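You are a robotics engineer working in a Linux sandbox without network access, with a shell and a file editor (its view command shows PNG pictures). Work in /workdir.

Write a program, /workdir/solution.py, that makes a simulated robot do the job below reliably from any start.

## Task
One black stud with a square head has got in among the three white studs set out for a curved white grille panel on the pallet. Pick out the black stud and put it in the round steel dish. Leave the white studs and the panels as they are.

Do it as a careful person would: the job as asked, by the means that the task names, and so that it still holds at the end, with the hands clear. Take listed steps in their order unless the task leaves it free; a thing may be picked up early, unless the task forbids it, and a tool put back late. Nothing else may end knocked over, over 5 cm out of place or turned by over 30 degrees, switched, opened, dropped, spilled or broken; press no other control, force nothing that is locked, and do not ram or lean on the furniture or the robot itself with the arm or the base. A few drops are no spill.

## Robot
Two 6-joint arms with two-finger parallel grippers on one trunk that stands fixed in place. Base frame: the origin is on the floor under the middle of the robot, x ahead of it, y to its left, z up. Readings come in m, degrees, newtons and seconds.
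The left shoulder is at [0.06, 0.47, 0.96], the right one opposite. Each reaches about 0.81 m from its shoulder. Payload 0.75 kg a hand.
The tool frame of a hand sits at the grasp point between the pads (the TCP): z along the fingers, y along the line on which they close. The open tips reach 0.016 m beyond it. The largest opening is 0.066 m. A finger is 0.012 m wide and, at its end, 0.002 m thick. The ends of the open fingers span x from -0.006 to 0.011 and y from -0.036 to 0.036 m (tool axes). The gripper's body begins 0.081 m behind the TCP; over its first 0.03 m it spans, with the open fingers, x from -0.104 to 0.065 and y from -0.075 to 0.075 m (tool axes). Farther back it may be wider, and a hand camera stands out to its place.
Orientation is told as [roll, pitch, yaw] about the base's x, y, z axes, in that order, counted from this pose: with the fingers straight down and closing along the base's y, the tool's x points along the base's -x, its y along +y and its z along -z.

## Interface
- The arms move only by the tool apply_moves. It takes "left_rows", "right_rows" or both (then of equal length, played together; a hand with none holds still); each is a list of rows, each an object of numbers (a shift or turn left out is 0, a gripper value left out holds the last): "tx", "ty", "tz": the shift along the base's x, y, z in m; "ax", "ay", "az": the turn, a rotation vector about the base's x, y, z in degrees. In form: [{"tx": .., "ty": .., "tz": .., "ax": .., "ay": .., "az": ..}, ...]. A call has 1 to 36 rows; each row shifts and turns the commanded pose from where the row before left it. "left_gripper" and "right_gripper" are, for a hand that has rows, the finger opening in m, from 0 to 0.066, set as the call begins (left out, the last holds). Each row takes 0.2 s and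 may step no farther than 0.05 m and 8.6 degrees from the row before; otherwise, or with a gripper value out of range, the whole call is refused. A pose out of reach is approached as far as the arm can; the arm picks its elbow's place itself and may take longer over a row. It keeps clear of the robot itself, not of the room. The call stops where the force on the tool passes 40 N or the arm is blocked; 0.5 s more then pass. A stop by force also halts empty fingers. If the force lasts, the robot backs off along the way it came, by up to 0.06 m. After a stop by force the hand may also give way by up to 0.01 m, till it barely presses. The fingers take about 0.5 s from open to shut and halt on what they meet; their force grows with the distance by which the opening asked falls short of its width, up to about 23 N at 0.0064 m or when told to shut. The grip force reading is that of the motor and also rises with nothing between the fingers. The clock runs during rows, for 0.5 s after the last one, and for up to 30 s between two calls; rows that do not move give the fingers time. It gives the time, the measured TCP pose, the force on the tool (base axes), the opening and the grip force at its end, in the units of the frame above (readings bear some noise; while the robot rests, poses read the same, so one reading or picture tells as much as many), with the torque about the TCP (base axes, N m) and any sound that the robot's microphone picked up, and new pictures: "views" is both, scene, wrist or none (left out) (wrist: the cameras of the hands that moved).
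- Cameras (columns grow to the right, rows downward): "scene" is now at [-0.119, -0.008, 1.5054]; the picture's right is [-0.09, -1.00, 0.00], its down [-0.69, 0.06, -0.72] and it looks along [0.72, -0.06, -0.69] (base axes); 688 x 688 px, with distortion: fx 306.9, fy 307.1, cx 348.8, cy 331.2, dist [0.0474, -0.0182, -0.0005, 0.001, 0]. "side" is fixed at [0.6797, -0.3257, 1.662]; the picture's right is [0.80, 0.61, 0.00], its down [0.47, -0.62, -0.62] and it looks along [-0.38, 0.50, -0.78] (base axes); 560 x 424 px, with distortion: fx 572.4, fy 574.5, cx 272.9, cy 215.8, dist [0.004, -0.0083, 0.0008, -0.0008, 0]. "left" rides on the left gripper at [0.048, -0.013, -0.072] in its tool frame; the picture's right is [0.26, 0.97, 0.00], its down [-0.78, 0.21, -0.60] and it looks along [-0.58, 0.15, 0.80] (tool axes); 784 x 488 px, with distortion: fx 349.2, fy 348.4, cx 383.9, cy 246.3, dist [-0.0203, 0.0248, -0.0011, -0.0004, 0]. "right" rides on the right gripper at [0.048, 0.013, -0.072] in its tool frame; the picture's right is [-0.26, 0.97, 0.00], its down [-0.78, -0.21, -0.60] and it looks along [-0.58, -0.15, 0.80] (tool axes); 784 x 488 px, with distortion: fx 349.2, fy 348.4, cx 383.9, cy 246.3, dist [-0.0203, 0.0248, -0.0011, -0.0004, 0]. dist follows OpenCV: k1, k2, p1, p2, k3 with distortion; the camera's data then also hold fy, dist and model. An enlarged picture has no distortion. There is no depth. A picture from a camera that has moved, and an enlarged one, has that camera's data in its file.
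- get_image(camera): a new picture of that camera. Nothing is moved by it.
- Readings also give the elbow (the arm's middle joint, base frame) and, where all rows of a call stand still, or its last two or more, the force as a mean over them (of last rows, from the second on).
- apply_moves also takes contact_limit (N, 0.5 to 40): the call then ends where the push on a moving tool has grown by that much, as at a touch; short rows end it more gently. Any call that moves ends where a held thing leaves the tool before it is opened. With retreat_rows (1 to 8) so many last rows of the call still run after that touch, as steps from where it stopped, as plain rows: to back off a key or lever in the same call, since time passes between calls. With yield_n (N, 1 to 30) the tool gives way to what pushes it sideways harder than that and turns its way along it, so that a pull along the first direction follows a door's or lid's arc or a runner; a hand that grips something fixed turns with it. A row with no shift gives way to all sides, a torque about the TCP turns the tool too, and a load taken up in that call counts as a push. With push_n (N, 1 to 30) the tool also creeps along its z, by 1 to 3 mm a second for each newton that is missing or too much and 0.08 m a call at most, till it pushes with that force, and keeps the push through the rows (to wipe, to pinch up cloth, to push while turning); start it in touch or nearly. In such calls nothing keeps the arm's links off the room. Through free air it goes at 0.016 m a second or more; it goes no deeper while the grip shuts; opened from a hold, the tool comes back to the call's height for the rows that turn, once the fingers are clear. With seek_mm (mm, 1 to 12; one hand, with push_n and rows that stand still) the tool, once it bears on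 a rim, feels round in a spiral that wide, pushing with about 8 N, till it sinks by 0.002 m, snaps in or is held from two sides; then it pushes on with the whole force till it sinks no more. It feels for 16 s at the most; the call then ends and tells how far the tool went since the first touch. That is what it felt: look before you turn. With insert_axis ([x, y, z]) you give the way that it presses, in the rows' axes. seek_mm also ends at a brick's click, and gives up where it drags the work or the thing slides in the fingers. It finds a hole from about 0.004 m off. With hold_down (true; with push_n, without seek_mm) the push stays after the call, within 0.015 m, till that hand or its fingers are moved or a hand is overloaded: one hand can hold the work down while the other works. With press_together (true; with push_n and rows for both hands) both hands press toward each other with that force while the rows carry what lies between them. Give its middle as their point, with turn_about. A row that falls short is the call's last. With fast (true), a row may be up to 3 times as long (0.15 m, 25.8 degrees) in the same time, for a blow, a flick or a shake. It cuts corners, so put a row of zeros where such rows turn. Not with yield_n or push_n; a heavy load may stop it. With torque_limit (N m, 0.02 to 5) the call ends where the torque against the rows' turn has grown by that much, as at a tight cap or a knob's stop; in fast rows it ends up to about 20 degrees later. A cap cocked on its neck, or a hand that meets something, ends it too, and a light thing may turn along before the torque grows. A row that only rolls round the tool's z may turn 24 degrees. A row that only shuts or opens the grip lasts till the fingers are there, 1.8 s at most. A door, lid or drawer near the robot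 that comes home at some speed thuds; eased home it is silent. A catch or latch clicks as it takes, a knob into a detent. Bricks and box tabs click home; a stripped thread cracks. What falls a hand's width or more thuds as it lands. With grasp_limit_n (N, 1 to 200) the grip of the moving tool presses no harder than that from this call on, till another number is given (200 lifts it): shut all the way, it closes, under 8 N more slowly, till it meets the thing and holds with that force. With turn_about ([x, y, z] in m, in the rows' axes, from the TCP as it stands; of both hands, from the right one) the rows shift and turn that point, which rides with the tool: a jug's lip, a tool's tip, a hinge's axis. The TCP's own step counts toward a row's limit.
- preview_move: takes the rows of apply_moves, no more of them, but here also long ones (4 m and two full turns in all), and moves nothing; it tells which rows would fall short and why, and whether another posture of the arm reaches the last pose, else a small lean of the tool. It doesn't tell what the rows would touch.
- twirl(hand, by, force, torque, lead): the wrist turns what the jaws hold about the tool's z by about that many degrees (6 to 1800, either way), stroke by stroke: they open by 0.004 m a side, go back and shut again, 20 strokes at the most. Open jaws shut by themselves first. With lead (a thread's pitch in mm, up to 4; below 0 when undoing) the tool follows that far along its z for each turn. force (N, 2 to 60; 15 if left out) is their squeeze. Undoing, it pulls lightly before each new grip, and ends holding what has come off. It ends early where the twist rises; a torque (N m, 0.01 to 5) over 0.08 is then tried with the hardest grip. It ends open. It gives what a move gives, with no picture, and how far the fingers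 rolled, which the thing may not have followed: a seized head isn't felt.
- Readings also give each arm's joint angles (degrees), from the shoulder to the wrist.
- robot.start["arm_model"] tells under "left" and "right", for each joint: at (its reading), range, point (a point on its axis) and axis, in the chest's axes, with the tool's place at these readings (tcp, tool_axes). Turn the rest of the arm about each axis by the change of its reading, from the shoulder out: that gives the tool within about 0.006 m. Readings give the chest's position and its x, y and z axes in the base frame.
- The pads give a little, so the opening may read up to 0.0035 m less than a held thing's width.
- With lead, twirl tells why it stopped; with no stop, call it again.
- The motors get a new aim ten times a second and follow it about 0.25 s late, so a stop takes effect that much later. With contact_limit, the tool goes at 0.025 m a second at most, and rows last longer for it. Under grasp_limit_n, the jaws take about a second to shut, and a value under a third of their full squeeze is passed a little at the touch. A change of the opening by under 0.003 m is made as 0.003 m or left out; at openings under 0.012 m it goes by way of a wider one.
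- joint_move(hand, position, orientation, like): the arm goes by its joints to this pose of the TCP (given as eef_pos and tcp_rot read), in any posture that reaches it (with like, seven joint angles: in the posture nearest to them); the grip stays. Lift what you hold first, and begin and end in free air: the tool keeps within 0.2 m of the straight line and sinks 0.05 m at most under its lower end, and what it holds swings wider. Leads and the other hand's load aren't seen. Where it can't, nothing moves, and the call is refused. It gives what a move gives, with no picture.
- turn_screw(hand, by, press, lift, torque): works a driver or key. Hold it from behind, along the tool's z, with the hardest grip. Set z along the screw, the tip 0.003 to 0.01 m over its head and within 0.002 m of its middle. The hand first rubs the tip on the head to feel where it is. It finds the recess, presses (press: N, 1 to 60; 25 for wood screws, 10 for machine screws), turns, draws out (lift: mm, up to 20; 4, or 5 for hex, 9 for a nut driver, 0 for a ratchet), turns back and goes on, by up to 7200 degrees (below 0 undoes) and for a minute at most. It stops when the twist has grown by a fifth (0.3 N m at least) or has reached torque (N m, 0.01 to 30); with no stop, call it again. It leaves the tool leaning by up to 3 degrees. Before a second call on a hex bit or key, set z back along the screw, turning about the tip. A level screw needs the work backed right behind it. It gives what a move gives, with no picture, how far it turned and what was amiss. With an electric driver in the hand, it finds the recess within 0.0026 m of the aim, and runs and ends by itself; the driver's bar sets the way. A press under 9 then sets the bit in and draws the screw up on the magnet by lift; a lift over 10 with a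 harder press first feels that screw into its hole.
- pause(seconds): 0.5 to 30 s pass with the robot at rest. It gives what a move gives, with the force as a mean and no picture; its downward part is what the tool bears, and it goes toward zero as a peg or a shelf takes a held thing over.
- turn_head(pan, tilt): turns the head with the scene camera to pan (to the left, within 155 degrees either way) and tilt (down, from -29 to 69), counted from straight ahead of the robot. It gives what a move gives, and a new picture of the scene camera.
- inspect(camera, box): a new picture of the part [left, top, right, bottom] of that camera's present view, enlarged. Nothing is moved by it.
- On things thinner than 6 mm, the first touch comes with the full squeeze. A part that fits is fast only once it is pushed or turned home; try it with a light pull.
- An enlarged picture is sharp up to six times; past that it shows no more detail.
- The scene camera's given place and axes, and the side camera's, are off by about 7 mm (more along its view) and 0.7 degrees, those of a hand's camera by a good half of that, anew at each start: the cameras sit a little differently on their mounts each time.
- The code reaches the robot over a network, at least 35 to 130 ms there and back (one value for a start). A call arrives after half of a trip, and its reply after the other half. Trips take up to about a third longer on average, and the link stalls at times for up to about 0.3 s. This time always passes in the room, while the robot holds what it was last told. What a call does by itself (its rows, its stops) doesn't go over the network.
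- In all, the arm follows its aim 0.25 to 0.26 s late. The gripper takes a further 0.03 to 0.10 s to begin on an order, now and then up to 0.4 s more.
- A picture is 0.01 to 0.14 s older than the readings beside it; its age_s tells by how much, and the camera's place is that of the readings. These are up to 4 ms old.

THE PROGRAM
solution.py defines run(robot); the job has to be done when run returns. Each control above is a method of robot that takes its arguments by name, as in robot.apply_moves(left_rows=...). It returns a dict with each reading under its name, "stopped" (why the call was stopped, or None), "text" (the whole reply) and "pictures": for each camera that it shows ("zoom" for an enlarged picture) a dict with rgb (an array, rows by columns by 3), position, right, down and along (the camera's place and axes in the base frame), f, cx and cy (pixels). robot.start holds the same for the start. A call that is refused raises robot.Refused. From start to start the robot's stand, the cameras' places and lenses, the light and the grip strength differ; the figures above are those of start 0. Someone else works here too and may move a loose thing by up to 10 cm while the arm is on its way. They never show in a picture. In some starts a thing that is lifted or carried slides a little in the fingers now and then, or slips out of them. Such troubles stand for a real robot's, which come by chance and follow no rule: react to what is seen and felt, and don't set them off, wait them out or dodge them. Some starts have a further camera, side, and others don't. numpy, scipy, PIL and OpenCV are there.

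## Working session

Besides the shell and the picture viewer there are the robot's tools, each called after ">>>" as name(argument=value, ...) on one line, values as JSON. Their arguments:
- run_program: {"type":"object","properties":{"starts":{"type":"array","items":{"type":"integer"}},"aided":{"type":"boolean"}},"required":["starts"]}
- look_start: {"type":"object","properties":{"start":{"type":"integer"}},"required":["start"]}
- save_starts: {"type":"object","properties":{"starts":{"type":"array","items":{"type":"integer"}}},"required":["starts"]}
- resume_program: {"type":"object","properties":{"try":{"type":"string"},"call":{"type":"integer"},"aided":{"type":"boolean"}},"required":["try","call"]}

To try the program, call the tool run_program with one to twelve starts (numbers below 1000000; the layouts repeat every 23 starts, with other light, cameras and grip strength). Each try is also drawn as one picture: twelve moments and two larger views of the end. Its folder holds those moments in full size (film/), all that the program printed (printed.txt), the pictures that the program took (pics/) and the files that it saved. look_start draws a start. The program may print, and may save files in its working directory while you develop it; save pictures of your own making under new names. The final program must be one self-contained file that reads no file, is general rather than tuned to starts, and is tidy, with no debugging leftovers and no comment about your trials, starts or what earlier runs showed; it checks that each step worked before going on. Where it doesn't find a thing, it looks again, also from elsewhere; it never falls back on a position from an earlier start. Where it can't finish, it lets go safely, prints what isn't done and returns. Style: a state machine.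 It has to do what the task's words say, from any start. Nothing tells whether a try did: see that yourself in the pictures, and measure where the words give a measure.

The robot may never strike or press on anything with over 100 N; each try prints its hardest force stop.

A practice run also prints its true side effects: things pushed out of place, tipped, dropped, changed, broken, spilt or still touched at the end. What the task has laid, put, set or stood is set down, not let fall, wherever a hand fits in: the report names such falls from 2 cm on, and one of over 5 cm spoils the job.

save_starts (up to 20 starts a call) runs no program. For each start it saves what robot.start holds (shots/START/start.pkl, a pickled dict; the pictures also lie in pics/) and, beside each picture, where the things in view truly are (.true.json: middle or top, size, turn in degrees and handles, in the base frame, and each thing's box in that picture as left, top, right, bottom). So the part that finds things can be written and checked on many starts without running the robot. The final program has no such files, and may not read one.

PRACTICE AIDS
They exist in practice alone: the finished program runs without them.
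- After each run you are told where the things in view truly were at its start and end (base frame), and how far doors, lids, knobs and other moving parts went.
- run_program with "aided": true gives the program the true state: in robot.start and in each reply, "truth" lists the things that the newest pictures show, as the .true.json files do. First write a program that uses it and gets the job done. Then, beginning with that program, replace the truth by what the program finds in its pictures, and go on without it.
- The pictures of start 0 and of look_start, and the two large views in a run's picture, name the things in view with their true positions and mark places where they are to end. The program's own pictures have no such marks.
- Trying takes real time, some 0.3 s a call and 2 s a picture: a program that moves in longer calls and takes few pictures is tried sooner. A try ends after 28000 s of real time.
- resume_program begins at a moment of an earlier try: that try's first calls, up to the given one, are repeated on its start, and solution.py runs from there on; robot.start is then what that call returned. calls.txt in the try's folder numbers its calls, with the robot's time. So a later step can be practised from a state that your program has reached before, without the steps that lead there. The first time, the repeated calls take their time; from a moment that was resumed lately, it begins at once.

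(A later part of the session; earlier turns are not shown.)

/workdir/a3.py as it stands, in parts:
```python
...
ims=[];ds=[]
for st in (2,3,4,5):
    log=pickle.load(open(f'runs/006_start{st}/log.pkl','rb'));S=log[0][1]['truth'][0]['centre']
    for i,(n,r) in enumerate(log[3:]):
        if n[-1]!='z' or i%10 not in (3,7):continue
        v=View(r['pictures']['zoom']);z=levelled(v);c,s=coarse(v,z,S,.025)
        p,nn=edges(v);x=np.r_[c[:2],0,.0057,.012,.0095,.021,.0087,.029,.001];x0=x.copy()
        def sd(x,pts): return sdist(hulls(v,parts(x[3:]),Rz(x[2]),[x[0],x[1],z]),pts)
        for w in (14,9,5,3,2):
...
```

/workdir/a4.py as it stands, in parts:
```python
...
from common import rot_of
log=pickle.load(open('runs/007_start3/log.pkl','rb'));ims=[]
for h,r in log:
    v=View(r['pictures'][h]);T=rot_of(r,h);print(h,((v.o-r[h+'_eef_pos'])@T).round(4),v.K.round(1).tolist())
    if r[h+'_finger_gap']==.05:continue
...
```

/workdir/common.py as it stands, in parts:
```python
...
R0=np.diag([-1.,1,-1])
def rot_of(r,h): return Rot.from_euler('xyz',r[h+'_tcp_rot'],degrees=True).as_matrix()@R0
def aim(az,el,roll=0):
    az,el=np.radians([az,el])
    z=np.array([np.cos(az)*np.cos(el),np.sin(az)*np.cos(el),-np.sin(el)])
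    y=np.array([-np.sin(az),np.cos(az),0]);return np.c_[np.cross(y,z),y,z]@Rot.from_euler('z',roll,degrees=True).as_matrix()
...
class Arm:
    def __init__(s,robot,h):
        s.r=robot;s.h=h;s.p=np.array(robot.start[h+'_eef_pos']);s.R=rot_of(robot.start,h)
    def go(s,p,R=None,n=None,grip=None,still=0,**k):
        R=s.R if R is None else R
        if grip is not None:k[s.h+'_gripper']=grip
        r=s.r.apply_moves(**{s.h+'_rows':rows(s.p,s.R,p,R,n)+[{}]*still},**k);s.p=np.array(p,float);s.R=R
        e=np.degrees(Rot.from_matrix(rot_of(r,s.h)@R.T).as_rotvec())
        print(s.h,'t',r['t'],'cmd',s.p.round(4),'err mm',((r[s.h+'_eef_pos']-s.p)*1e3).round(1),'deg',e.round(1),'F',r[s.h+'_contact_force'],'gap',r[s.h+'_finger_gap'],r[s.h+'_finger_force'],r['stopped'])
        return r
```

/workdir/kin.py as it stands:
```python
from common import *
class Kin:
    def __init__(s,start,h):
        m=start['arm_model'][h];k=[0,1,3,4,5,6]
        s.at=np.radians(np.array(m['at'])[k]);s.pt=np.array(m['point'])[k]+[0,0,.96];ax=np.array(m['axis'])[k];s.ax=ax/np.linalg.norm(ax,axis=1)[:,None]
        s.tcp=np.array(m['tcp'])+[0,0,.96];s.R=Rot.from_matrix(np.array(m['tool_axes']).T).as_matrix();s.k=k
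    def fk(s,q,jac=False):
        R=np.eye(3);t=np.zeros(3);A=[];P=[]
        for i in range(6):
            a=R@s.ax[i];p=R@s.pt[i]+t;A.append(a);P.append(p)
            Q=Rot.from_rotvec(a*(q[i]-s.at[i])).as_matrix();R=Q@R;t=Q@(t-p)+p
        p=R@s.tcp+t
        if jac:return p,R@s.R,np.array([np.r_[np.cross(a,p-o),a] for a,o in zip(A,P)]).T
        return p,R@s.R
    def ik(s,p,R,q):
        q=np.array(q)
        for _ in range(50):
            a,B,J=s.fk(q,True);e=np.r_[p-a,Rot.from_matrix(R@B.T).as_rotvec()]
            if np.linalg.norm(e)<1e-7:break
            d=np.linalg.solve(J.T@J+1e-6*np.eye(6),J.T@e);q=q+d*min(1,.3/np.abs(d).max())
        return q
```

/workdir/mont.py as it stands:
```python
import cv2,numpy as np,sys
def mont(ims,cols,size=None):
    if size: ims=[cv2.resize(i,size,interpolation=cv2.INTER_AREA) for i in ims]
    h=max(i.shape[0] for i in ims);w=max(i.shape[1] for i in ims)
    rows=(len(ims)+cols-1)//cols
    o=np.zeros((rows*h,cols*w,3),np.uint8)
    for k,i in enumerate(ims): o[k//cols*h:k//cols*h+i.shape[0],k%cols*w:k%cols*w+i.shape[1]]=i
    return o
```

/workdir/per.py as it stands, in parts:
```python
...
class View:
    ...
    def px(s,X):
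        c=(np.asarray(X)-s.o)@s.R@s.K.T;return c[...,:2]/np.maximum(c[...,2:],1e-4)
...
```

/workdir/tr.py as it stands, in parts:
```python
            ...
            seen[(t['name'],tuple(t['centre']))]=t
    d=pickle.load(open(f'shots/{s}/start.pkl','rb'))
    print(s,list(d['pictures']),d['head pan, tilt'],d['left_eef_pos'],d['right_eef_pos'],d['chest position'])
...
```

View /workdir/m1.png

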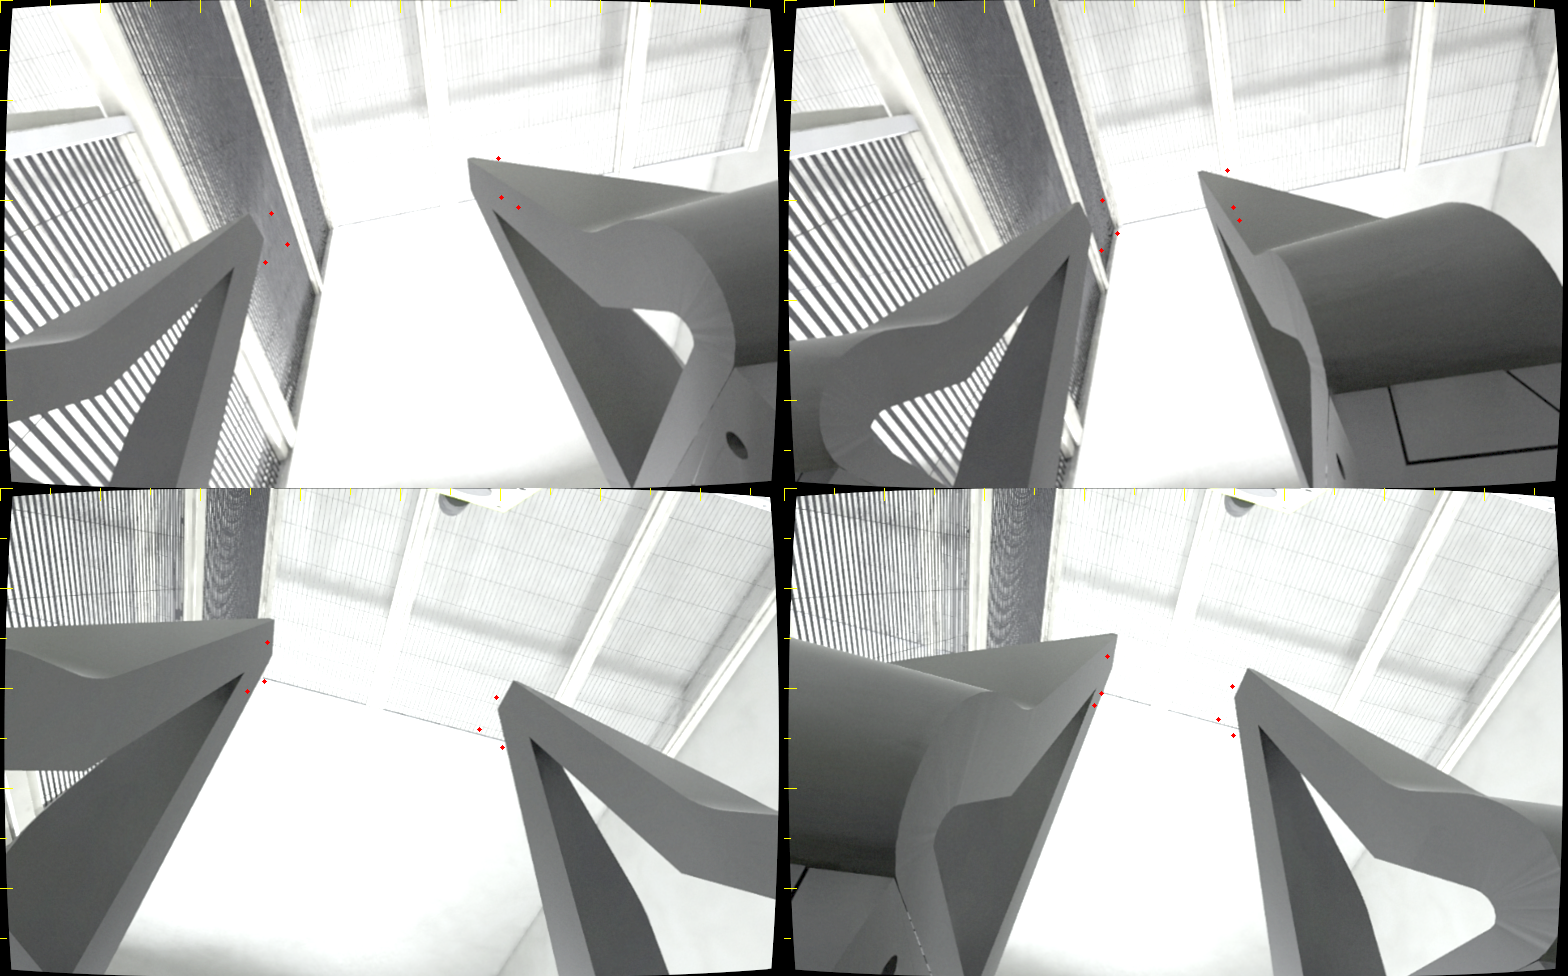

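```bash
cd /workdir; cat > a5.py <<'E'
from per import *
from mont import mont
from common import rot_of
import glob
np.set_printoptions(suppress=True,linewidth=200)
def toolview(r,h):
    v=View(r['pictures'][h]);T=rot_of(r,h);v.o=(v.o-r[h+'_eef_pos'])@T;v.R=T.T@v.R;v.g=r[h+'_finger_gap']/2;v.h=h
    L=cv2.GaussianBlur(np.log(v.gray+8),(0,0),1.2);v.gx=cv2.Sobel(L,cv2.CV_32F,1,0)/8;v.gy=cv2.Sobel(L,cv2.CV_32F,0,1)/8
    return v
log=pickle.load(open('runs/007_start3/log.pkl','rb'));V=[toolview(r,h) for h,r in log]
click={0:[[(251,213),(263,240),(180,486),(100,303)],[(469,157),(472,189),(600,450),(700,189)]],
2:[[(293,203),(305,231),(285,486),(146,318)],[(415,171),(420,192),(516,455),(596,217)]],
3:[[(273,131),(272,167),(102,482),(20,140)],[(514,193),(499,222),(560,482),(700,287)]],
5:[[(332,146),(328,179),(212,482),(116,174)],[(465,181),(452,210),(490,482),(656,292)]]}
# per finger: outer-back, near corner, far corner, far-back ; y measured outward from the inner face
M0=np.array([[[.012,.012,-.02],[.006,.001,.016],[-.006,0,.016],[-.022,0,-.035]]]*2)
def pts(M,g): return np.array([np.c_[m[:,0],s*(m[:,1]+g),m[:,2]] for s,m in zip((-1,1),M)])
def pr(v,X,t): return v.px((X-v.o-t[:3])@Rot.from_rotvec(t[3:]).as_matrix()+v.o)
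def ld(a,b,p): e=b-a;return (e[...,0]*(p-a)[...,1]-e[...,1]*(p-a)[...,0])/np.linalg.norm(e,axis=-1)
def res(x):
    M=x[:24].reshape(2,4,3);t=x[24:].reshape(2,6);o=[(M-M0).ravel()*100,(M-M0)[:,[0,3],2].ravel()*1e4,(M-M0)[:,[2,3],1].ravel()*1e3,(t/([.004]*3+[.007]*3)).ravel()]
    for k,c in click.items():
        U=pr(V[k],pts(M,V[k].g),t[k//3]);c=np.array(c,float)
        o+=[(U[:,1:3]-c[:,:2]).ravel()/2,ld(U[:,2],U[:,3],c[:,2])/2,ld(U[:,0],U[:,1],c[:,3])/2]
    return np.concatenate(o)
x=least_squares(res,np.r_[M0.ravel(),np.zeros(12)],x_scale=.001).x;M=x[:24].reshape(2,4,3);print((M*1e3).round(1),(x[24:]*1e3).round(1))
def samples(M,g):
    P=pts(M,g);X=[];D=[];I=[]
    for f in range(2):
        for k,n in ((0,14),(1,4),(2,14)):
            for a in (np.arange(n)+.5)/n: X.append(P[f,k]*(1-a)+P[f,k+1]*a);D.append(P[f,k+1]-P[f,k]);I.append((f,k))
    return np.array(X),np.array(D),np.array(I)
def score(v,M,T):
    X,D,I=samples(M,v.g);U=v.px(X-T[:,None]);E=v.px(X+D*.01-T[:,None])-U;E/=np.linalg.norm(E,axis=-1,keepdims=True)
    f=lambda im:ndimage.map_coordinates(im,[U[...,1],U[...,0]],order=1)
    a,b=f(v.gx),f(v.gy);n=np.abs(a*E[...,1]-b*E[...,0]);t=np.abs(a*E[...,0]+b*E[...,1])
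    return (np.maximum(n-2*t,0)/(n+.02)).mean(1)
def search(v,M):
    g=np.arange(-.012,.0121,.001);T=np.stack(np.meshgrid(g,g,g),-1).reshape(-1,3);s=score(v,M,T);t=T[s.argmax()]
    far=s[np.linalg.norm(T-t,axis=1)>.005].max()
    T=t+T[np.abs(T).max(1)<.0061]/4;s=score(v,M,T);return T[s.argmax()],s.max(),far
def edgepts(v,M,t,w):
    X,D,I=samples(M,v.g);U=pr(v,X,t);E=pr(v,X+D*.01,t)-U;E/=np.linalg.norm(E,axis=-1,keepdims=True);N=np.c_[E[:,1],-E[:,0]]
    k=np.arange(-w,w+.01,.2);S=U[:,None]+N[:,None]*k[:,None];f=lambda im:ndimage.map_coordinates(im,[S[...,1],S[...,0]],order=1)
    n=np.abs(f(v.gx)*N[:,:1]+f(v.gy)*N[:,1:]);j=n.argmax(1);ok=(j>0)&(j<len(k)-1)&(n.max(1)>.02)
    return S[np.arange(len(j)),j][ok],I[ok]
G=[[V[0],V[1],V[2]],[V[3],V[4],V[5]]]
for s in range(40):
    if s==3:continue
    d=pickle.load(open(f'shots/{s}/start.pkl','rb'));G+=[[toolview(d,h)] for h in('left','right')]
from scipy.sparse import lil_matrix
for it in range(2):
    R=[search(g[0],M) for g in G];T=np.array([np.r_[r[0],0,0,0] for r in R]);print('score',np.percentile([r[1] for r in R],[0,10,50]).round(2),'margin',np.percentile([r[1]-r[2] for r in R],[0,10,50]).round(2),T.mean(0)*1e3,T.std(0)*1e3)
    for w in (4,2.5):
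        obs=[[edgepts(v,M,t,w) for v in g] for g,t in zip(G,T)];Mp=M.copy()
        def one(M,t,g,ob):
            o=[t/([.003]*3+[.005]*3)]
            for v,(p,I) in zip(g,ob):
                U=pr(v,pts(M,v.g),t);o.append(ld(U[I[:,0],I[:,1]],U[I[:,0],I[:,1]+1],p)/.7)
            return np.concatenate(o)
        def res(x):
            M=x[:24].reshape(2,4,3);T=x[24:].reshape(-1,6)
            return np.concatenate([(M-Mp).ravel()*300,(M-M0)[:,[0,3],2].ravel()*1e4]+[one(M,t,g,ob) for t,g,ob in zip(T,G,obs)])
        x=np.r_[M.ravel(),T.ravel()];S=lil_matrix((len(res(x)),len(x)));S[:,:24]=1;i=28
        for k,(t,g,ob) in enumerate(zip(T,G,obs)): n=len(one(M,t,g,ob));S[i:i+n,24+6*k:30+6*k]=1;i+=n
        r=least_squares(res,x,jac_sparsity=S,x_scale=.001,loss='soft_l1',max_nfev=30);M=r.x[:24].reshape(2,4,3);T=r.x[24:].reshape(-1,6)
        print(np.median(np.abs(r.fun)),(M*1e3).round(2).tolist(),(T.mean(0)*1e3).round(2),(T.std(0)*1e3).round(2))
R=[search(g[0],M) for g in G];e=np.array([r[0] for r in R])-T[:,:3];print('search vs BA',np.abs(e).max(0)*1e3,e.std(0)*1e3,np.sort([r[1] for r in R])[:5],np.sort([r[1]-r[2] for r in R])[:5],np.abs(T).max(0)*1e3)
pickle.dump((M,T),open('finger.pkl','wb'))
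E
time python3 a5.py
```

```text
[[[ 12.7  16.8 -20. ]
  [  6.4   1.5  16. ]
  [ -1.2   0.2  11.6]
  [-10.9   1.8 -35. ]]

 [[ 14.1  15.2 -20. ]
  [  8.5  -1.4  12.2]
  [ -0.7  -1.3  12.8]
  [-16.2   3.1 -35. ]]] [  0.9   4.1  -2.4 -20.2  -8.5   0.6  -6.1  -1.3  -1.5  16.7   6.7 -11.5]
score [0.44 0.47 0.54] margin [0.01 0.04 0.07] [-3.05      0.8375    1.903125  0.        0.        0.      ] [3.90120174 3.2030503  5.21603503 0.         0.         0.        ]
0.45674518218444216 [[[14.84, 19.47, -20.0], [6.73, 3.89, 18.92], [1.23, 1.31, 9.49], [-13.49, 5.16, -35.0]], [[17.72, 10.62, -20.0], [11.5, -1.65, 9.76], [1.98, -1.8, 9.81], [-13.76, 2.48, -35.0]]] [-0.22  0.22 -0.16 -0.27  0.13  0.54] [4.02 3.48 5.85 5.03 5.16 9.18]
0.42036182296323943 [[[15.07, 19.68, -20.0], [6.72, 4.31, 19.14], [1.35, 1.64, 9.61], [-14.09, 5.76, -35.0]], [[18.05, 9.95, -20.0], [11.89, -1.96, 9.13], [2.24, -2.04, 9.2], [-13.21, 2.16, -35.0]]] [ 0.01  0.03 -0.36 -0.29  0.19  0.71] [ 4.04  3.52  5.94  5.15  4.6  10.11]
score [0.46 0.51 0.58] margin [0.01 0.04 0.08] [-0.125   -0.40625  0.325    0.       0.       0.     ] [4.24208822 2.9190578  6.64588689 0.         0.         0.        ]
0.42939730660596576 [[[16.11, 17.91, -20.0], [7.77, 3.27, 18.37], [0.74, 1.41, 9.21], [-14.82, 5.62, -35.0]], [[18.12, 11.23, -20.0], [11.84, -1.43, 10.12], [2.13, -1.61, 9.9], [-13.61, 2.67, -35.0]]] [-0.01  0.03  0.89 -0.12 -0.    0.75] [4.28 3.01 7.2  5.05 4.58 8.43]
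0.43015856769191696 [[[16.23, 17.84, -20.0], [8.03, 3.02, 18.07], [0.81, 1.3, 9.2], [-14.73, 5.53, -35.0]], [[18.11, 11.42, -20.0], [11.76, -1.28, 10.48], [2.11, -1.51, 10.1], [-13.74, 2.8, -35.0]]] [ 0.01  0.14  1.03 -0.13 -0.07  1.46] [4.28 3.05 7.23 5.13 4.4  9.56]
search vs BA [ 6.78616699  6.22131981 19.54062581] [2.75472078 2.06882889 8.17683777] [0.50588114 0.50779975 0.51652437 0.53292759 0.53723367] [0.01037233 0.02694598 0.04028077 0.04124467 0.04274692] [10.34148478 11.3363817  14.77900131 16.56688827 10.95075132 28.18873262]
real	2m23.780s
user	2m16.045s
sys	0m6.451s
```

```bash
cd /workdir; sed -n '1,/^def ld/p' a5.py > a6.py; cat >> a6.py <<'E'
def res(x):
    M=np.array([x[:12].reshape(4,3)]*2);t=x[12:].reshape(2,6);o=[(M-M0).ravel()*30,(M-M0)[:,[0,1,3],2].ravel()*1e4,(t/([.004]*3+[.007]*3)).ravel()]
    for k,c in click.items():
        U=pr(V[k],pts(M,V[k].g),t[k//3]);c=np.array(c,float)
        o+=[(U[:,1:3]-c[:,:2]).ravel()/2,ld(U[:,2],U[:,3],c[:,2])/2,ld(U[:,0],U[:,1],c[:,3])/2]
    return np.concatenate(o)
x=least_squares(res,np.r_[M0[0].ravel(),np.zeros(12)],x_scale=.001).x;M=np.array([x[:12].reshape(4,3)]*2);print((M[0]*1e3).round(1),(x[12:]*1e3).round(1));print((res(x)[-48:]*2).reshape(4,12).round(1))
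ims=[]
for k in (0,2,3,5):
    v=V[k];im=(255*np.clip(v.rgb[...,::-1]/160,0,1)**.6).astype(np.uint8).copy()
    U=pr(v,pts(M,v.g),x[12:].reshape(2,6)[k//3])
    im=cv2.resize(im,None,fx=2,fy=2)
    for u in U: cv2.polylines(im,[((u*2+.5)*16).astype(np.int32)],False,(0,0,255),1,cv2.LINE_AA,4)
    ims.append(im[220:620,380:1160])
cv2.imwrite('m1.png',mont(ims,2))
E
python3 a6.py
```

```text
[[ 16.1  17.  -20. ]
 [  9.8  -0.   16. ]
 [  1.3  -0.4  14.5]
 [-12.6   3.  -35. ]] [  2.4   4.8  -0.3 -26.   -2.7   8.5  -3.1  -1.1   0.3   7.2   2.5  -4.3]
[[ -4.1   2.9  -2.5   1.2   2.3  -0.    2.7  -1.4  22.4   4.   -1.8   1.6]
 [  1.4  -0.6   1.7  -2.3   2.   -0.7   2.3   7.8 -13.7  -7.4  14.7   0.4]
 [  2.    0.1   0.5  -2.3  -1.5  -0.5  -0.1  -2.1  -4.8   5.7  -2.4   4.3]
 [  1.2   0.4   0.5  -0.6  -2.6  -1.2  -1.7  -1.8   2.   -0.1  -1.2  -0.2]]
```

View /workdir/m1.png

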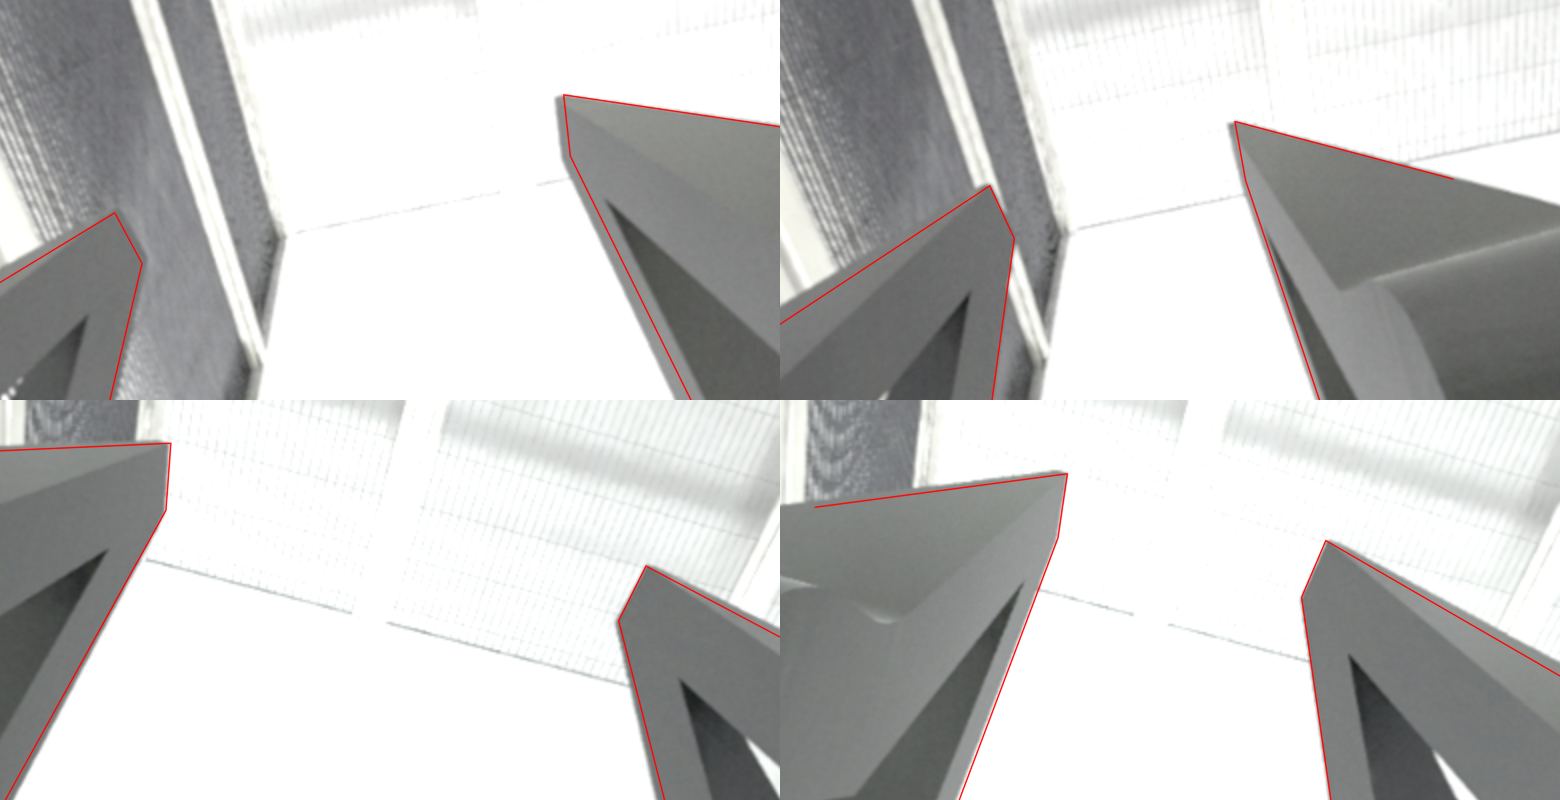

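```bash
cd /workdir; sed -i 's/(263,240),(180,486)/(263,240),(203,486)/' a5.py a6.py; python3 a6.py | head -4
python3 - <<'E'
s=open('a5.py').read();t=open('a6.py').read()
head=t[:t.index('ims=[]')];tail=s[s.index('def samples'):]
tail=tail.replace("x[:24].reshape(2,4,3)","np.array([x[:12].reshape(4,3)]*2)").replace("r.np.array([x[:12].reshape(4,3)]*2)","np.array([r.x[:12].reshape(4,3)]*2)").replace("x[24:]","x[12:]").replace("np.r_[M.ravel(),T","np.r_[M[0].ravel(),T").replace("S[:,:24]","S[:,:12]").replace("24+6*k:30+6*k","12+6*k:18+6*k").replace("(M*1e3).round(2)","(M[0]*1e3).round(2)")
tail=tail.replace("for s in range(40):","""for st in (2,3,4,5):
    lg=pickle.load(open(f'runs/006_start{st}/log.pkl','rb'));d=pickle.load(open(f'shots/{st}/start.pkl','rb'))
    for k,h in enumerate(('right','left')):
        g=[toolview(r,h) for n,r in lg if n==h][:3]+[toolview(d,h)]
        if st==3:G[k]+=g
        else:G.append(g)
for s in range(6,30):""")
open('a7.py','w').write(head+tail)
E
time python3 a7.py | tail -7
```

```text
[[ 15.8  17.8 -20. ]
 [  9.8   0.1  16. ]
 [  1.2  -0.4  14.5]
 [-15.5   3.8 -35. ]] [  3.3   5.3  -1.5 -25.3  -6.9  12.9  -3.9  -1.6   1.    2.2   6.8  -5. ]
score [0.49 0.52 0.59] margin [0.01 0.04 0.1 ] [0.21428571 0.03125    0.27678571 0.         0.         0.        ] [3.84795533 2.89514005 3.92868303 0.         0.         0.        ]
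0.5241071360376001 [[16.33, 16.46, -20.0], [9.35, 0.4, 15.75], [-0.49, -0.04, 14.48], [-18.07, 4.83, -35.0]] [-0.07 -0.04  0.15 -0.56 -0.05 -0.39] [3.84 2.95 4.5  4.25 4.84 6.05]
0.5096887979362469 [[16.19, 16.47, -20.0], [9.19, 0.44, 15.65], [-0.84, 0.08, 14.79], [-18.53, 4.99, -35.0]] [-0.23 -0.03  0.13 -0.42 -0.07 -0.31] [3.86 2.97 4.57 4.32 4.71 7.01]
score [0.51 0.55 0.63] margin [0.02 0.06 0.11] [-0.04910714  0.11160714  0.07142857  0.          0.          0.        ] [3.80243685 3.01296293 4.11408575 0.         0.         0.        ]
0.5221910260386297 [[16.09, 16.72, -20.0], [8.91, 0.48, 16.37], [-1.18, 0.13, 15.54], [-19.11, 5.1, -35.0]] [-0.19  0.09 -0.03 -0.17 -0.15 -0.07] [3.77 3.14 4.38 4.49 5.13 6.48]
0.5147830020162671 [[16.08, 16.62, -20.0], [8.87, 0.44, 16.38], [-1.18, 0.11, 15.56], [-19.2, 5.11, -35.0]] [-0.25  0.05  0.04 -0.53 -0.14 -0.35] [3.78 3.16 4.39 4.51 4.6  7.14]
search vs BA [2.9718705  4.48047423 8.23622188] [0.73992407 1.26905872 2.0093191 ] [0.52334225 0.52883214 0.53093545 0.53349798 0.53856616] [0.0302296  0.06363135 0.0657456  0.06598029 0.0700291 ] [ 9.53878859  7.24487948 14.02675523 10.62701695 13.32570913 18.81247085]
real	1m32.746s
user	1m27.914s
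sys	0m4.664s
```

```bash
cd /workdir; cat > a8.py <<'E'
from per import *
from common import rot_of
import time
np.set_printoptions(suppress=True,linewidth=200)
exec(open('a5.py').read().split('log=pickle')[0].split('linewidth=200)')[1])
M=np.array([[16.1,16.6,-20],[8.9,.45,16.4],[-1.2,.1,15.55],[-19.2,5.1,-35]])*1e-3
def fingers(v):
    X=[];D=[]
    for s in(-1,1):
        P=(M+[0,v.g,0])*[1,s,1]
        for k,n,lo,hi in((0,12,.3,.97),(1,6,.15,.85),(2,12,.03,.7)):
            X+=[P[k]+a*(P[k+1]-P[k]) for a in np.linspace(lo,hi,n)];D+=[P[k+1]-P[k]]*n
    X=np.array(X);D=np.array(D)
    E=v.px(X+D*.01)-v.px(X);E/=np.linalg.norm(E,axis=1,keepdims=True);N=np.c_[E[:,1],-E[:,0]]
    def resp(U,N):
        a,b=[ndimage.map_coordinates(im,[U[...,1],U[...,0]],order=1) for im in(v.gx,v.gy)]
        n=np.abs(a*N[...,0]+b*N[...,1]);return np.maximum(n-2*np.abs(a*N[...,1]-b*N[...,0]),0)
    g=np.arange(-.016,.0161,.001);T=np.stack(np.meshgrid(g,g,g),-1).reshape(-1,3);T=T[np.linalg.norm(T,axis=1)<.017]
    r=resp(v.px(X-T[:,None]),N);s=(r/(r+.02)).mean(1)
    pr=lambda X,t:v.px((X-t[:3])@Rot.from_rotvec(t[3:]).as_matrix())
    out=[]
    for _ in range(4):
        t=np.r_[T[s.argmax()],0,0,0];s[np.linalg.norm(T-t[:3],axis=1)<.003]=0
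        for w in(5,3,2):
            U=pr(X,t);k=np.arange(-w,w+.01,.2);r=resp(U[:,None]+N[:,None]*k[:,None],N[:,None]);j=r.argmax(1);ok=(j>0)&(j<len(k)-1)&(r.max(1)>.01)
            p=U+N*k[j,None]
            t=least_squares(lambda t:np.r_[((pr(X,t)-p)*N).sum(1)[ok]/.7,t/([.005]*3+[.006]*3)],t,loss='soft_l1',x_scale=.001).x
        e=np.abs(((pr(X,t)-p)*N).sum(1));out.append(((ok*np.exp(-e**2/2)).mean(),t))
    return max(out,key=lambda o:o[0])
for st in (2,3,4,5):
    lg=pickle.load(open(f'runs/006_start{st}/log.pkl','rb'));d=pickle.load(open(f'shots/{st}/start.pkl','rb'))
    for h in ('right','left'):
        o=[fingers(toolview(r,h)) for r in [d]+[r for n,r in lg if n==h]];T=np.array([x[1][:3] for x in o])*1e3
        print(st,h,[round(x[0],2).item() for x in o],np.median(T,0).round(1),(T-np.median(T,0)).round(1).tolist())
t=time.time();o=[fingers(toolview(pickle.load(open(f'shots/{s}/start.pkl','rb')),h)) for s in range(40) for h in('left','right')]
print(np.sort([x[0] for x in o]).round(2),np.mean([x[1] for x in o],0)*1e3,np.std([x[1] for x in o],0)*1e3,(time.time()-t)/80)
E
python3 a8.py
```

```text
2 right [0.81, 0.96, 0.91, 0.91, 0.88, 0.85] [ 0.3 -7.7  4.5] [[0.3, -0.0, 0.2], [-0.2, -0.3, -0.1], [0.1, 0.1, 0.1], [-0.1, -0.0, -0.2], [-0.0, 0.3, -0.2], [0.0, 0.0, 0.3]]
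2 left [0.77, 0.88, 0.88, 0.9, 0.89, 0.81] [ 5.3  0.2 -1.5] [[-0.6, 0.2, 1.2], [0.0, 0.1, 0.1], [0.2, -0.2, 0.0], [0.2, 0.1, -0.1], [-0.0, -0.1, -0.0], [-0.0, -0.1, -0.2]]
3 right [0.7, 0.76, 0.76, 0.67, 0.73, 0.64] [ 2.4  7.8 -3.8] [[-0.1, -0.1, 0.1], [-0.3, 0.1, -0.0], [0.1, 0.1, 0.6], [-0.1, -0.1, -0.6], [0.3, 0.1, -0.2], [0.2, -0.3, 0.0]]
3 left [0.73, 0.7, 0.74, 0.7, 0.67, 0.7] [-4.2 -1.6  0.3] [[0.0, -0.2, 0.2], [-1.8, 2.1, 7.0], [-0.0, -0.2, -0.1], [0.1, 0.2, 0.0], [-0.0, -0.2, -0.5], [0.0, 0.2, -0.0]]
4 right [0.84, 0.93, 0.91, 0.89, 0.86, 0.77] [-7.2 -4.   3.2] [[0.4, 0.4, -0.1], [-0.1, -0.1, -0.0], [0.3, -0.1, 0.3], [0.1, -0.2, 0.0], [-0.2, 0.1, 0.1], [-0.4, 0.1, -0.1]]
4 left [0.73, 0.84, 0.8, 0.73, 0.74, 0.78] [ 1.8 -1.3 -7.3] [[-0.8, -0.4, 0.5], [0.0, 0.3, -0.1], [-0.6, -0.0, 0.1], [0.1, -0.0, -0.2], [-0.0, 0.0, -0.2], [0.0, 0.4, 0.1]]
5 right [0.82, 0.91, 0.83, 0.84, 0.81, 0.78] [-0.1 -1.8  0.5] [[0.4, -0.1, 0.2], [-0.1, -0.1, 0.1], [0.1, -0.0, -0.1], [-0.0, 0.0, -0.2], [-0.1, 0.0, -0.3], [0.0, 0.4, 0.1]]
5 left [0.77, 0.92, 0.89, 0.89, 0.87, 0.79] [ 0.7 -2.7  0.7] [[0.1, 0.3, 1.5], [0.0, -0.1, -0.0], [0.1, 0.1, -0.1], [-0.2, -0.0, 0.1], [-0.1, -0.3, -0.0], [-0.0, 0.0, 0.0]]
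[0.62 0.63 0.64 0.65 0.65 0.65 0.65 0.66 0.67 0.67 0.68 0.69 0.69 0.69 0.7  0.7  0.7  0.7  0.7  0.7  0.71 0.71 0.72 0.72 0.72 0.72 0.72 0.73 0.73 0.73 0.73 0.73 0.73 0.73 0.74 0.74 0.74 0.75 0.75
 0.75 0.75 0.75 0.76 0.76 0.76 0.76 0.77 0.77 0.77 0.77 0.77 0.77 0.78 0.78 0.78 0.79 0.8  0.8  0.8  0.81 0.81 0.81 0.82 0.82 0.82 0.82 0.82 0.82 0.82 0.84 0.84 0.84 0.84 0.85 0.85 0.85 0.85 0.86
 0.87 0.88] [-0.14770937  0.49013836  0.18863114 -0.0804915   1.56375413  0.07784681] [3.70073756 2.78483564 4.27263782 4.2463804  4.3592069  7.7973999 ] 0.44835972785949707
```

```bash
cd /workdir; cat > a9.py <<'E'
from per import *
from mont import mont
ims=[]
def ortho(v,z=.96):
    X,Y=np.meshgrid(np.arange(.70,.42,-.0006),np.arange(.17,-.17,-.0006),indexing='ij');u=v.px(np.dstack([X,Y,z+0*X])).astype(np.float32)
    im=cv2.remap(v.rgb[...,::-1],u[...,0],u[...,1],cv2.INTER_CUBIC);im=(255*(im/255)**.7).astype(np.uint8)
    for k in np.arange(0,600,.05/.0006): im[int(k):int(k)+1,::4]=(0,0,255);im[::4,int(k):int(k)+1]=(0,0,255)
    return im
for s in (0,3): ims.append(ortho(View(pickle.load(open(f'shots/{s}/start.pkl','rb'))['pictures']['side'])))
ims.append(ortho(View(pickle.load(open('runs/006_start3/log.pkl','rb'))[2][1]['pictures']['zoom'])))
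cv2.imwrite('m1.png',mont(ims,3))
E
python3 a9.py
```

```text
(no output)
```

View /workdir/m1.png

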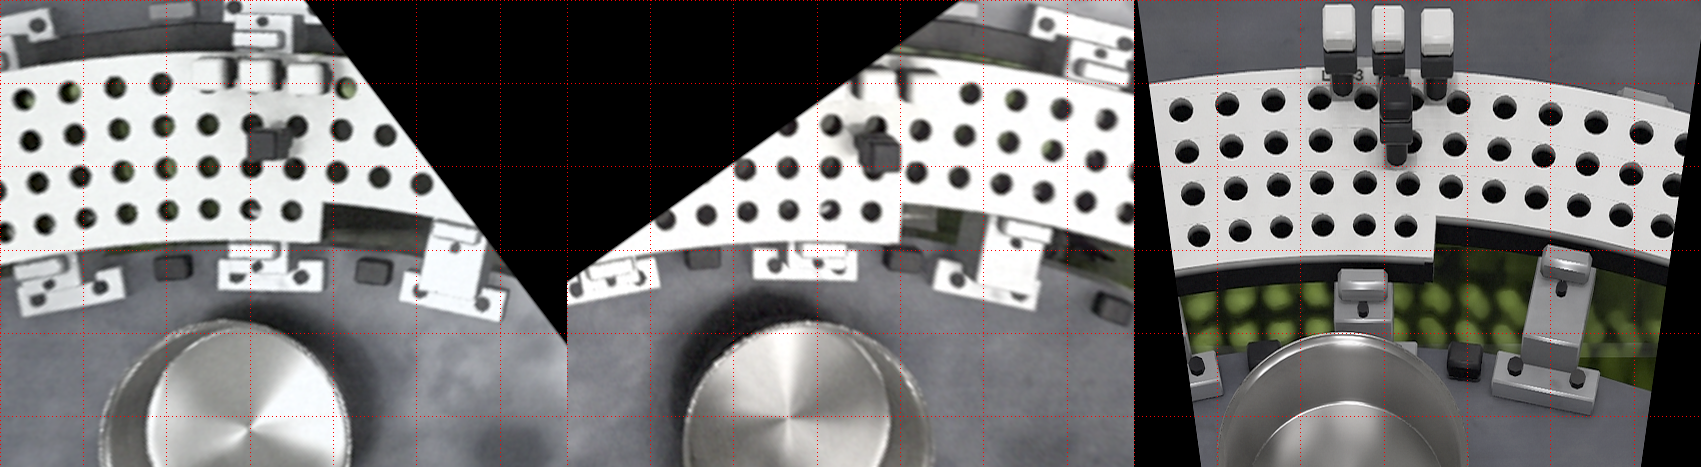

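```bash
cd /workdir; (cat common.py; tail -n +2 kin.py) > solution.py; cat >> solution.py <<'E'
def run(robot):
    np.set_printoptions(suppress=True,linewidth=200)
    h='right';K=Kin(robot.start,h);a=Arm(robot,h)
    def qof(r): return K.ik(np.array(r[h+'_eef_pos']),rot_of(r,h),np.radians(np.array(r[h+'_joint angles'])[K.k]))
    r=robot.joint_move(hand=h,position=[.3,-.4,1.2],orientation=[0,0,0],like=robot.start[h+'_joint angles']);print(r['t'],r[h+'_eef_pos'],r[h+'_tcp_rot'])
    a.p=np.array([.3,-.4,1.2]);a.R=R0;a.go(a.p,still=2)
    R=aim(38,30);G=np.array([.66,-.005,1.03])
    for back in (.12,.06,.04,.03,.02,.012,.008):
        r=a.go(G-R[:,2]*back,R,still=1);q=qof(r);print('     q',np.degrees(q).round(1),'lag',np.degrees(K.ik(a.p,a.R,q)-q).round(2))
    a.go(G+[-.03,-.02,.08]);r=a.go(G+[-.03,-.02,.06])
    import io,contextlib
    for j in range(6):
        out=[];q0=qof(r);qc=K.ik(a.p,a.R,q0);c0=qc[j]
        for d in (2.5,0,-1,-1.5,-2,-2.5,-3,-3.2,-3.4,-2,-1,-.5,0):
            qc[j]=c0+np.radians(d)
            with contextlib.redirect_stdout(io.StringIO()): r=a.go(*K.fk(qc))
            out.append(np.degrees(qof(r)[j]-c0).round(2).item())
        print(j,out,np.degrees(qof(r)-q0).round(2))
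E
```

```text
(no output)
```

>>> run_program(starts=[2,5], aided=true)

```text
start 2: the program ran to its end; ended at 82 s after 89 calls; force stops 5, the hardest at 40 N; side effects: grillel is still touched; picture: runs/008_start2/film.png
truly, at the start (base frame, m): grille stud middle [0.663, -0.003, 0.974], turned -90.0 degrees; steel parts dish middle [0.48, 0.03, 0.941], turned -90.0 degrees; left-hand grille panel middle [0.608, 0.029, 0.953], turned -90.0 degrees
truly, at the end (base frame, m): grille stud middle [0.662, -0.004, 0.974], turned -90.0 degrees; steel parts dish middle [0.48, 0.03, 0.941], turned -90.0 degrees; grille stud middle [0.701, -0.028, 0.974], turned -90.0 degrees; grille stud middle [0.703, 0.0, 0.974], turned -90.0 degrees; left-hand grille panel middle [0.608, 0.029, 0.953], turned -90.0 degrees; grille stud middle [0.704, 0.028, 0.974], turned -90.0 degrees; right-hand grille panel middle [0.884, -0.005, 0.953], turned -90.0 degrees
 -0.6] lag [ 0.4  -0.72 -0.06  0.25 -1.02 -0.22]
right t 8.1 cmd [ 0.6191 -0.037   1.06  ] err mm [  1.4  -3.4 -11.3] deg [-1.   1.1 -0.4] F [-23.7, -19.0, -8.2] gap 0.066 0.0 None
     q [37.4 39.3 51.   0.2 31.3 -0.4] lag [ 0.24 -0.5  -0.4   0.37 -0.59 -0.24]
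right t 9.1 cmd [ 0.6327 -0.0263  1.05  ] err mm [  1.1  -2.2 -11.3] deg [-0.9  1.  -0.3] F [-25.9, -21.4, -6.5] gap 0.066 0.2 None
     q [37.5 44.9 42.8  0.2 33.8 -0.4] lag [ 0.14 -0.61 -0.24  0.31 -0.55 -0.23]
right t 10.1 cmd [ 0.6395 -0.021   1.045 ] err mm [  1.5  -1.8 -11.8] deg [-1.   1.1 -0.3] F [-27.6, -23.3, -7.7] gap 0.066 0.1 None
     q [37.6 48.4 37.2  0.2 35.9 -0.3] lag [ 0.13 -0.91  0.3   0.31 -0.89 -0.23]
right t 11.1 cmd [ 0.6464 -0.0157  1.04  ] err mm [  1.1  -1.5 -12.2] deg [-1.   1.1 -0.3] F [-29.0, -23.6, -8.1] gap 0.066 0.1 None
     q [37.6 52.3 30.9  0.1 38.4 -0.3] lag [ 0.09 -0.92  0.28  0.35 -0.86 -0.28]
right t 12.1 cmd [ 0.6518 -0.0114  1.036 ] err mm [  0.6  -1.9 -12.4] deg [-1.   1.1 -0.3] F [-27.1, -21.1, -6.1] gap 0.066 0.0 None
     q [37.6 55.9 24.6  0.1 41.  -0.2] lag [ 0.08 -0.47 -0.61  0.33 -0.42 -0.25]
right t 13.1 cmd [ 0.6545 -0.0093  1.034 ] err mm [  0.6  -1.4 -12.9] deg [-1.   1.1 -0.3] F [-17.8, -14.9, -3.6] gap 0.066 0.0 None
     q [37.7 59.3 18.5  0.  43.8 -0.2] lag [ 0.05 -0.5  -0.66  0.36 -0.34 -0.29]
right t 14.3 cmd [ 0.63  -0.025  1.11 ] err mm [  5.6   3.8 -44.9] deg [-2.5  3.  -0.3] F [-2.3, -2.5, -8.9] gap 0.066 0.0 None
right t 15.6 cmd [ 0.63  -0.025  1.09 ] err mm [  3.9   2.4 -46.2] deg [-2.8  3.3 -0.3] F [3.0, 1.7, 1.5] gap 0.066 0.1 stopped in row 1 (right hand): the force on the tool passed its limit at 40 N (the readings are from after the stop); the commanded pose is now the measured one
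0 [2.52, 0.23, -0.74, -1.3, -1.73, -2.22, -2.73, -2.79, -3.17, -2.03, -0.89, -0.48, -0.01] [-0.07  0.32 -1.73 -0.17  1.02  0.14]
1 [6.5, 6.09, 5.96, 5.77, 4.99, 5.07, 5.0, 5.02, 4.68, 6.52, 8.48, 9.38, 10.15] [ 0.09  6.54 -2.6  -0.06  0.95 -0.15]
2 [-6.42, -6.52, -6.31, -6.47, -5.44, -3.64, -3.92, -4.03, -3.97, -5.23, -4.75, -5.85, -5.41] [-0.01  2.1  -1.39  0.3  -0.22 -0.47]
3 [1.94, 0.26, -1.45, -1.63, -2.39, -3.14, -3.19, -3.19, -3.72, -2.58, -1.68, -1.53, -0.58] [ 0.02 -0.09  0.13 -0.14  0.05 -0.4 ]
4 [4.54, 3.54, 1.92, 2.02, 0.7, -0.2, 0.27, -0.48, -0.54, -0.47, 1.07, 2.35, 2.73] [ 0.06  0.26 -0.47  0.14  0.22  0.06]
5 [0.61, 0.07, -0.58, -0.87, -0.93, -1.33, -1.35, -1.19, -1.37, -1.32, -1.12, -1.39, -0.84] [ 0.01 -0.51  1.12 -0.13 -0.72 -0.4 ]

start 5: the program ran to its end; ended at 81 s after 89 calls; force stops 2, the hardest at 40 N; side effects: none; picture: runs/008_start5/film.png
truly, at the start (base frame, m): grille stud middle [0.663, -0.003, 0.974], turned -90.0 degrees; steel parts dish middle [0.48, 0.03, 0.941], turned -90.0 degrees; left-hand grille panel middle [0.608, 0.029, 0.953], turned -90.0 degrees
truly, at the end (base frame, m): grille stud middle [0.663, -0.003, 0.974], turned -90.0 degrees; steel parts dish middle [0.48, 0.03, 0.941], turned -90.0 degrees; grille stud middle [0.701, -0.027, 0.974], turned -90.0 degrees; grille stud middle [0.703, 0.001, 0.974], turned -90.0 degrees; left-hand grille panel middle [0.608, 0.029, 0.953], turned -90.0 degrees; grille stud middle [0.704, 0.029, 0.974], turned -90.0 degrees; right-hand grille panel middle [0.884, -0.005, 0.953], turned -90.0 degrees
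6 0.1 None
right t 6.7 cmd [ 0.5781 -0.069   1.09  ] err mm [ -0.5  -2.6 -10.1] deg [-0.9  1.5 -0.3] F [-17.5, -13.2, -4.6] gap 0.066 0.0 None
     q [37.5 25.8 67.9  0.7 28.2 -0.6] lag [ 0.16 -0.33 -0.36 -0.02 -1.1  -0.21]
right t 8.1 cmd [ 0.6191 -0.037   1.06  ] err mm [ -0.1  -1.2 -11.4] deg [-0.7  1.  -0.2] F [-23.1, -18.5, -6.2] gap 0.066 0.0 None
     q [37.6 39.1 51.4  0.3 30.7 -0.3] lag [ 0.04 -0.39 -0.79  0.21 -0.02 -0.36]
right t 9.1 cmd [ 0.6327 -0.0263  1.05  ] err mm [  0.5  -0.2 -12.1] deg [-0.8  1.1 -0.3] F [-26.1, -20.9, -7.0] gap 0.066 0.0 None
     q [37.7 45.  42.7 -0.  33.6  0. ] lag [-0.04 -0.79 -0.11  0.51 -0.4  -0.65]
right t 10.2 cmd [ 0.6395 -0.021   1.045 ] err mm [ -0.   -0.4 -11.1] deg [-0.8  1.1 -0.3] F [-28.7, -22.7, -7.1] gap 0.066 0.0 None
     q [37.7 48.1 37.8 -0.  35.5  0.1] lag [-0.06 -0.62 -0.23  0.51 -0.46 -0.65]
right t 11.2 cmd [ 0.6464 -0.0157  1.04  ] err mm [ -0.2   0.1 -11.9] deg [-0.8  1.1 -0.2] F [-28.7, -23.3, -7.7] gap 0.066 0.0 None
     q [37.8 52.  31.5  0.1 37.8 -0.1] lag [-0.07 -0.67 -0.25  0.36 -0.38 -0.47]
right t 12.2 cmd [ 0.6518 -0.0114  1.036 ] err mm [ 0.2  0.4 -5.6] deg [-0.3  0.5 -0.3] F [7.1, 4.0, 6.6] gap 0.066 0.1 None
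     q [37.8 56.  23.6 -0.1 41.   0.1] lag [-0.1  -0.63  0.49  0.52 -0.46 -0.65]
right t 13.2 cmd [ 0.6545 -0.0093  1.034 ] err mm [ -0.3   0.9 -11.6] deg [-0.6  0.8 -0.2] F [6.3, 5.1, 5.2] gap 0.066 0.1 None
     q [37.8 58.8 19.5 -0.  42.8  0. ] lag [-0.14 -0.18 -1.32  0.41  0.5  -0.52]
right t 14.4 cmd [ 0.63  -0.025  1.11 ] err mm [  6.8   4.8 -43.4] deg [-2.1  2.8 -0.3] F [0.3, 0.2, -7.0] gap 0.066 0.0 None
right t 15.2 cmd [ 0.63  -0.025  1.09 ] err mm [  4.8   4.2 -34.2] deg [-1.7  2.2 -0.3] F [29.1, 22.1, 6.6] gap 0.066 0.1 None
0 [2.65, 0.37, -0.76, -1.21, -1.8, -2.38, -2.76, -3.02, -3.08, -1.82, -0.9, -0.4, 0.21] [ 0.08 -2.44  2.32 -0.48 -0.68  0.24]
1 [2.96, 2.63, 2.58, 2.55, 2.22, 1.73, 0.94, 0.98, 0.78, 1.34, 2.58, 3.8, 4.18] [ 0.02  3.22 -0.77  0.9   0.24 -0.58]
2 [1.15, -0.31, -1.46, -0.96, -1.35, -2.77, -2.28, -2.73, -2.68, -2.22, -0.88, -0.77, -0.61] [-0.02  0.82 -0.76  0.14 -0.06 -0.17]
3 [2.25, 0.12, -0.45, -1.11, -2.28, -2.19, -2.94, -2.96, -3.54, -2.8, -1.23, -0.98, -0.49] [ 0.   -0.21  1.3  -0.53 -0.38  0.22]
4 [2.84, 0.7, -0.32, -0.63, -0.79, -1.75, -2.69, -2.78, -2.99, -1.91, -1.28, -0.87, -0.04] [0.06 0.03 0.03 0.04 0.05 0.24]
5 [2.21, 0.56, -0.35, -1.11, -1.11, -1.96, -2.7, -2.9, -2.9, -2.04, -1.11, -0.18, -0.16] [-0.02  0.1  -0.41  0.23  0.31 -0.71]
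```

```bash
cd /workdir; cat > a10.py <<'E'
from kin import *
np.set_printoptions(suppress=True,linewidth=200)
for st in (2,3,4,5):
    s=pickle.load(open(f'shots/{st}/start.pkl','rb'));log=pickle.load(open(f'runs/006_start{st}/log.pkl','rb'))
    for h in ('right','left'):
        K=Kin(s,h);o=[]
        for r in [r for n,r in log if n==h][::1]:
            q=np.radians(np.array(r[h+'_joint angles'])[K.k]);p,Rm,J=K.fk(q,True)
            t=J.T@np.r_[r[h+'_mean force'],r[h+'_wrist_torque']];o.append(f"q2={np.degrees(q[2]):.0f} F={np.linalg.norm(r[h+'_mean force']):.0f} {t[[1,2,4]].round(1)}")
        print(st,h,' | '.join(o[i] for i in (0,3,4)))
E
python3 a10.py; grep -n "stop" runs/008_start2/printed.txt | cut -c1-300;  grep -n "stop" runs/008_start2/calls.txt | head; head -3 runs/008_start2/printed.txt
```

```text
2 right q2=77 F=19 [0.6 4.9 2.9] | q2=55 F=28 [0.9 5.2 3.1] | q2=61 F=30 [ 1.1 -4.6 -2.8]
2 left q2=78 F=20 [0.8 5.1 2.9] | q2=56 F=28 [1.3 5.4 3.1] | q2=61 F=28 [ 1.2 -4.3 -2.7]
3 right q2=62 F=21 [2.1 5.9 4.2] | q2=48 F=29 [2.8 6.4 4.6] | q2=52 F=31 [-1.  -6.  -4.7]
3 left q2=62 F=23 [2.1 6.4 4.5] | q2=48 F=32 [3.  7.1 5.1] | q2=52 F=34 [-0.8 -6.4 -5. ]
18:right t 15.6 cmd [ 0.63  -0.025  1.09 ] err mm [  3.9   2.4 -46.2] deg [-2.8  3.3 -0.3] F [3.0, 1.7, 1.5] gap 0.066 0.1 stopped in row 1 (right hand): the force on the tool passed its limit at 40 N (the readings are from after the stop); the commanded pose is now the measured one
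1.7 [0.3062, -0.3968, 1.1943] [-0.3, 0.8, -0.1]
right t 2.9 cmd [ 0.3 -0.4  1.2] err mm [ 6.   2.5 -6.3] deg [-0.3  0.9 -0.2] F [11.5, 4.9, 9.7] gap 0.066 0.1 None
right t 6.7 cmd [ 0.5781 -0.069   1.09  ] err mm [  2.7  -4.1 -11.8] deg [-1.1  1.4 -0.5] F [-17.2, -14.7, -4.2] gap 0.066 0.1 NoneTraceback (most recent call last):
  File "/workdir/a10.py", line 9, in <module>
    t=J.T@np.r_[r[h+'_mean force'],r[h+'_wrist_torque']];o.append(f"q2={np.degrees(q[2]):.0f} F={np.linalg.norm(r[h+'_mean force']):.0f} {t[[1,2,4]].round(1)}")
                ~^^^^^^^^^^^^^^^^^
KeyError: 'right_mean force'
```

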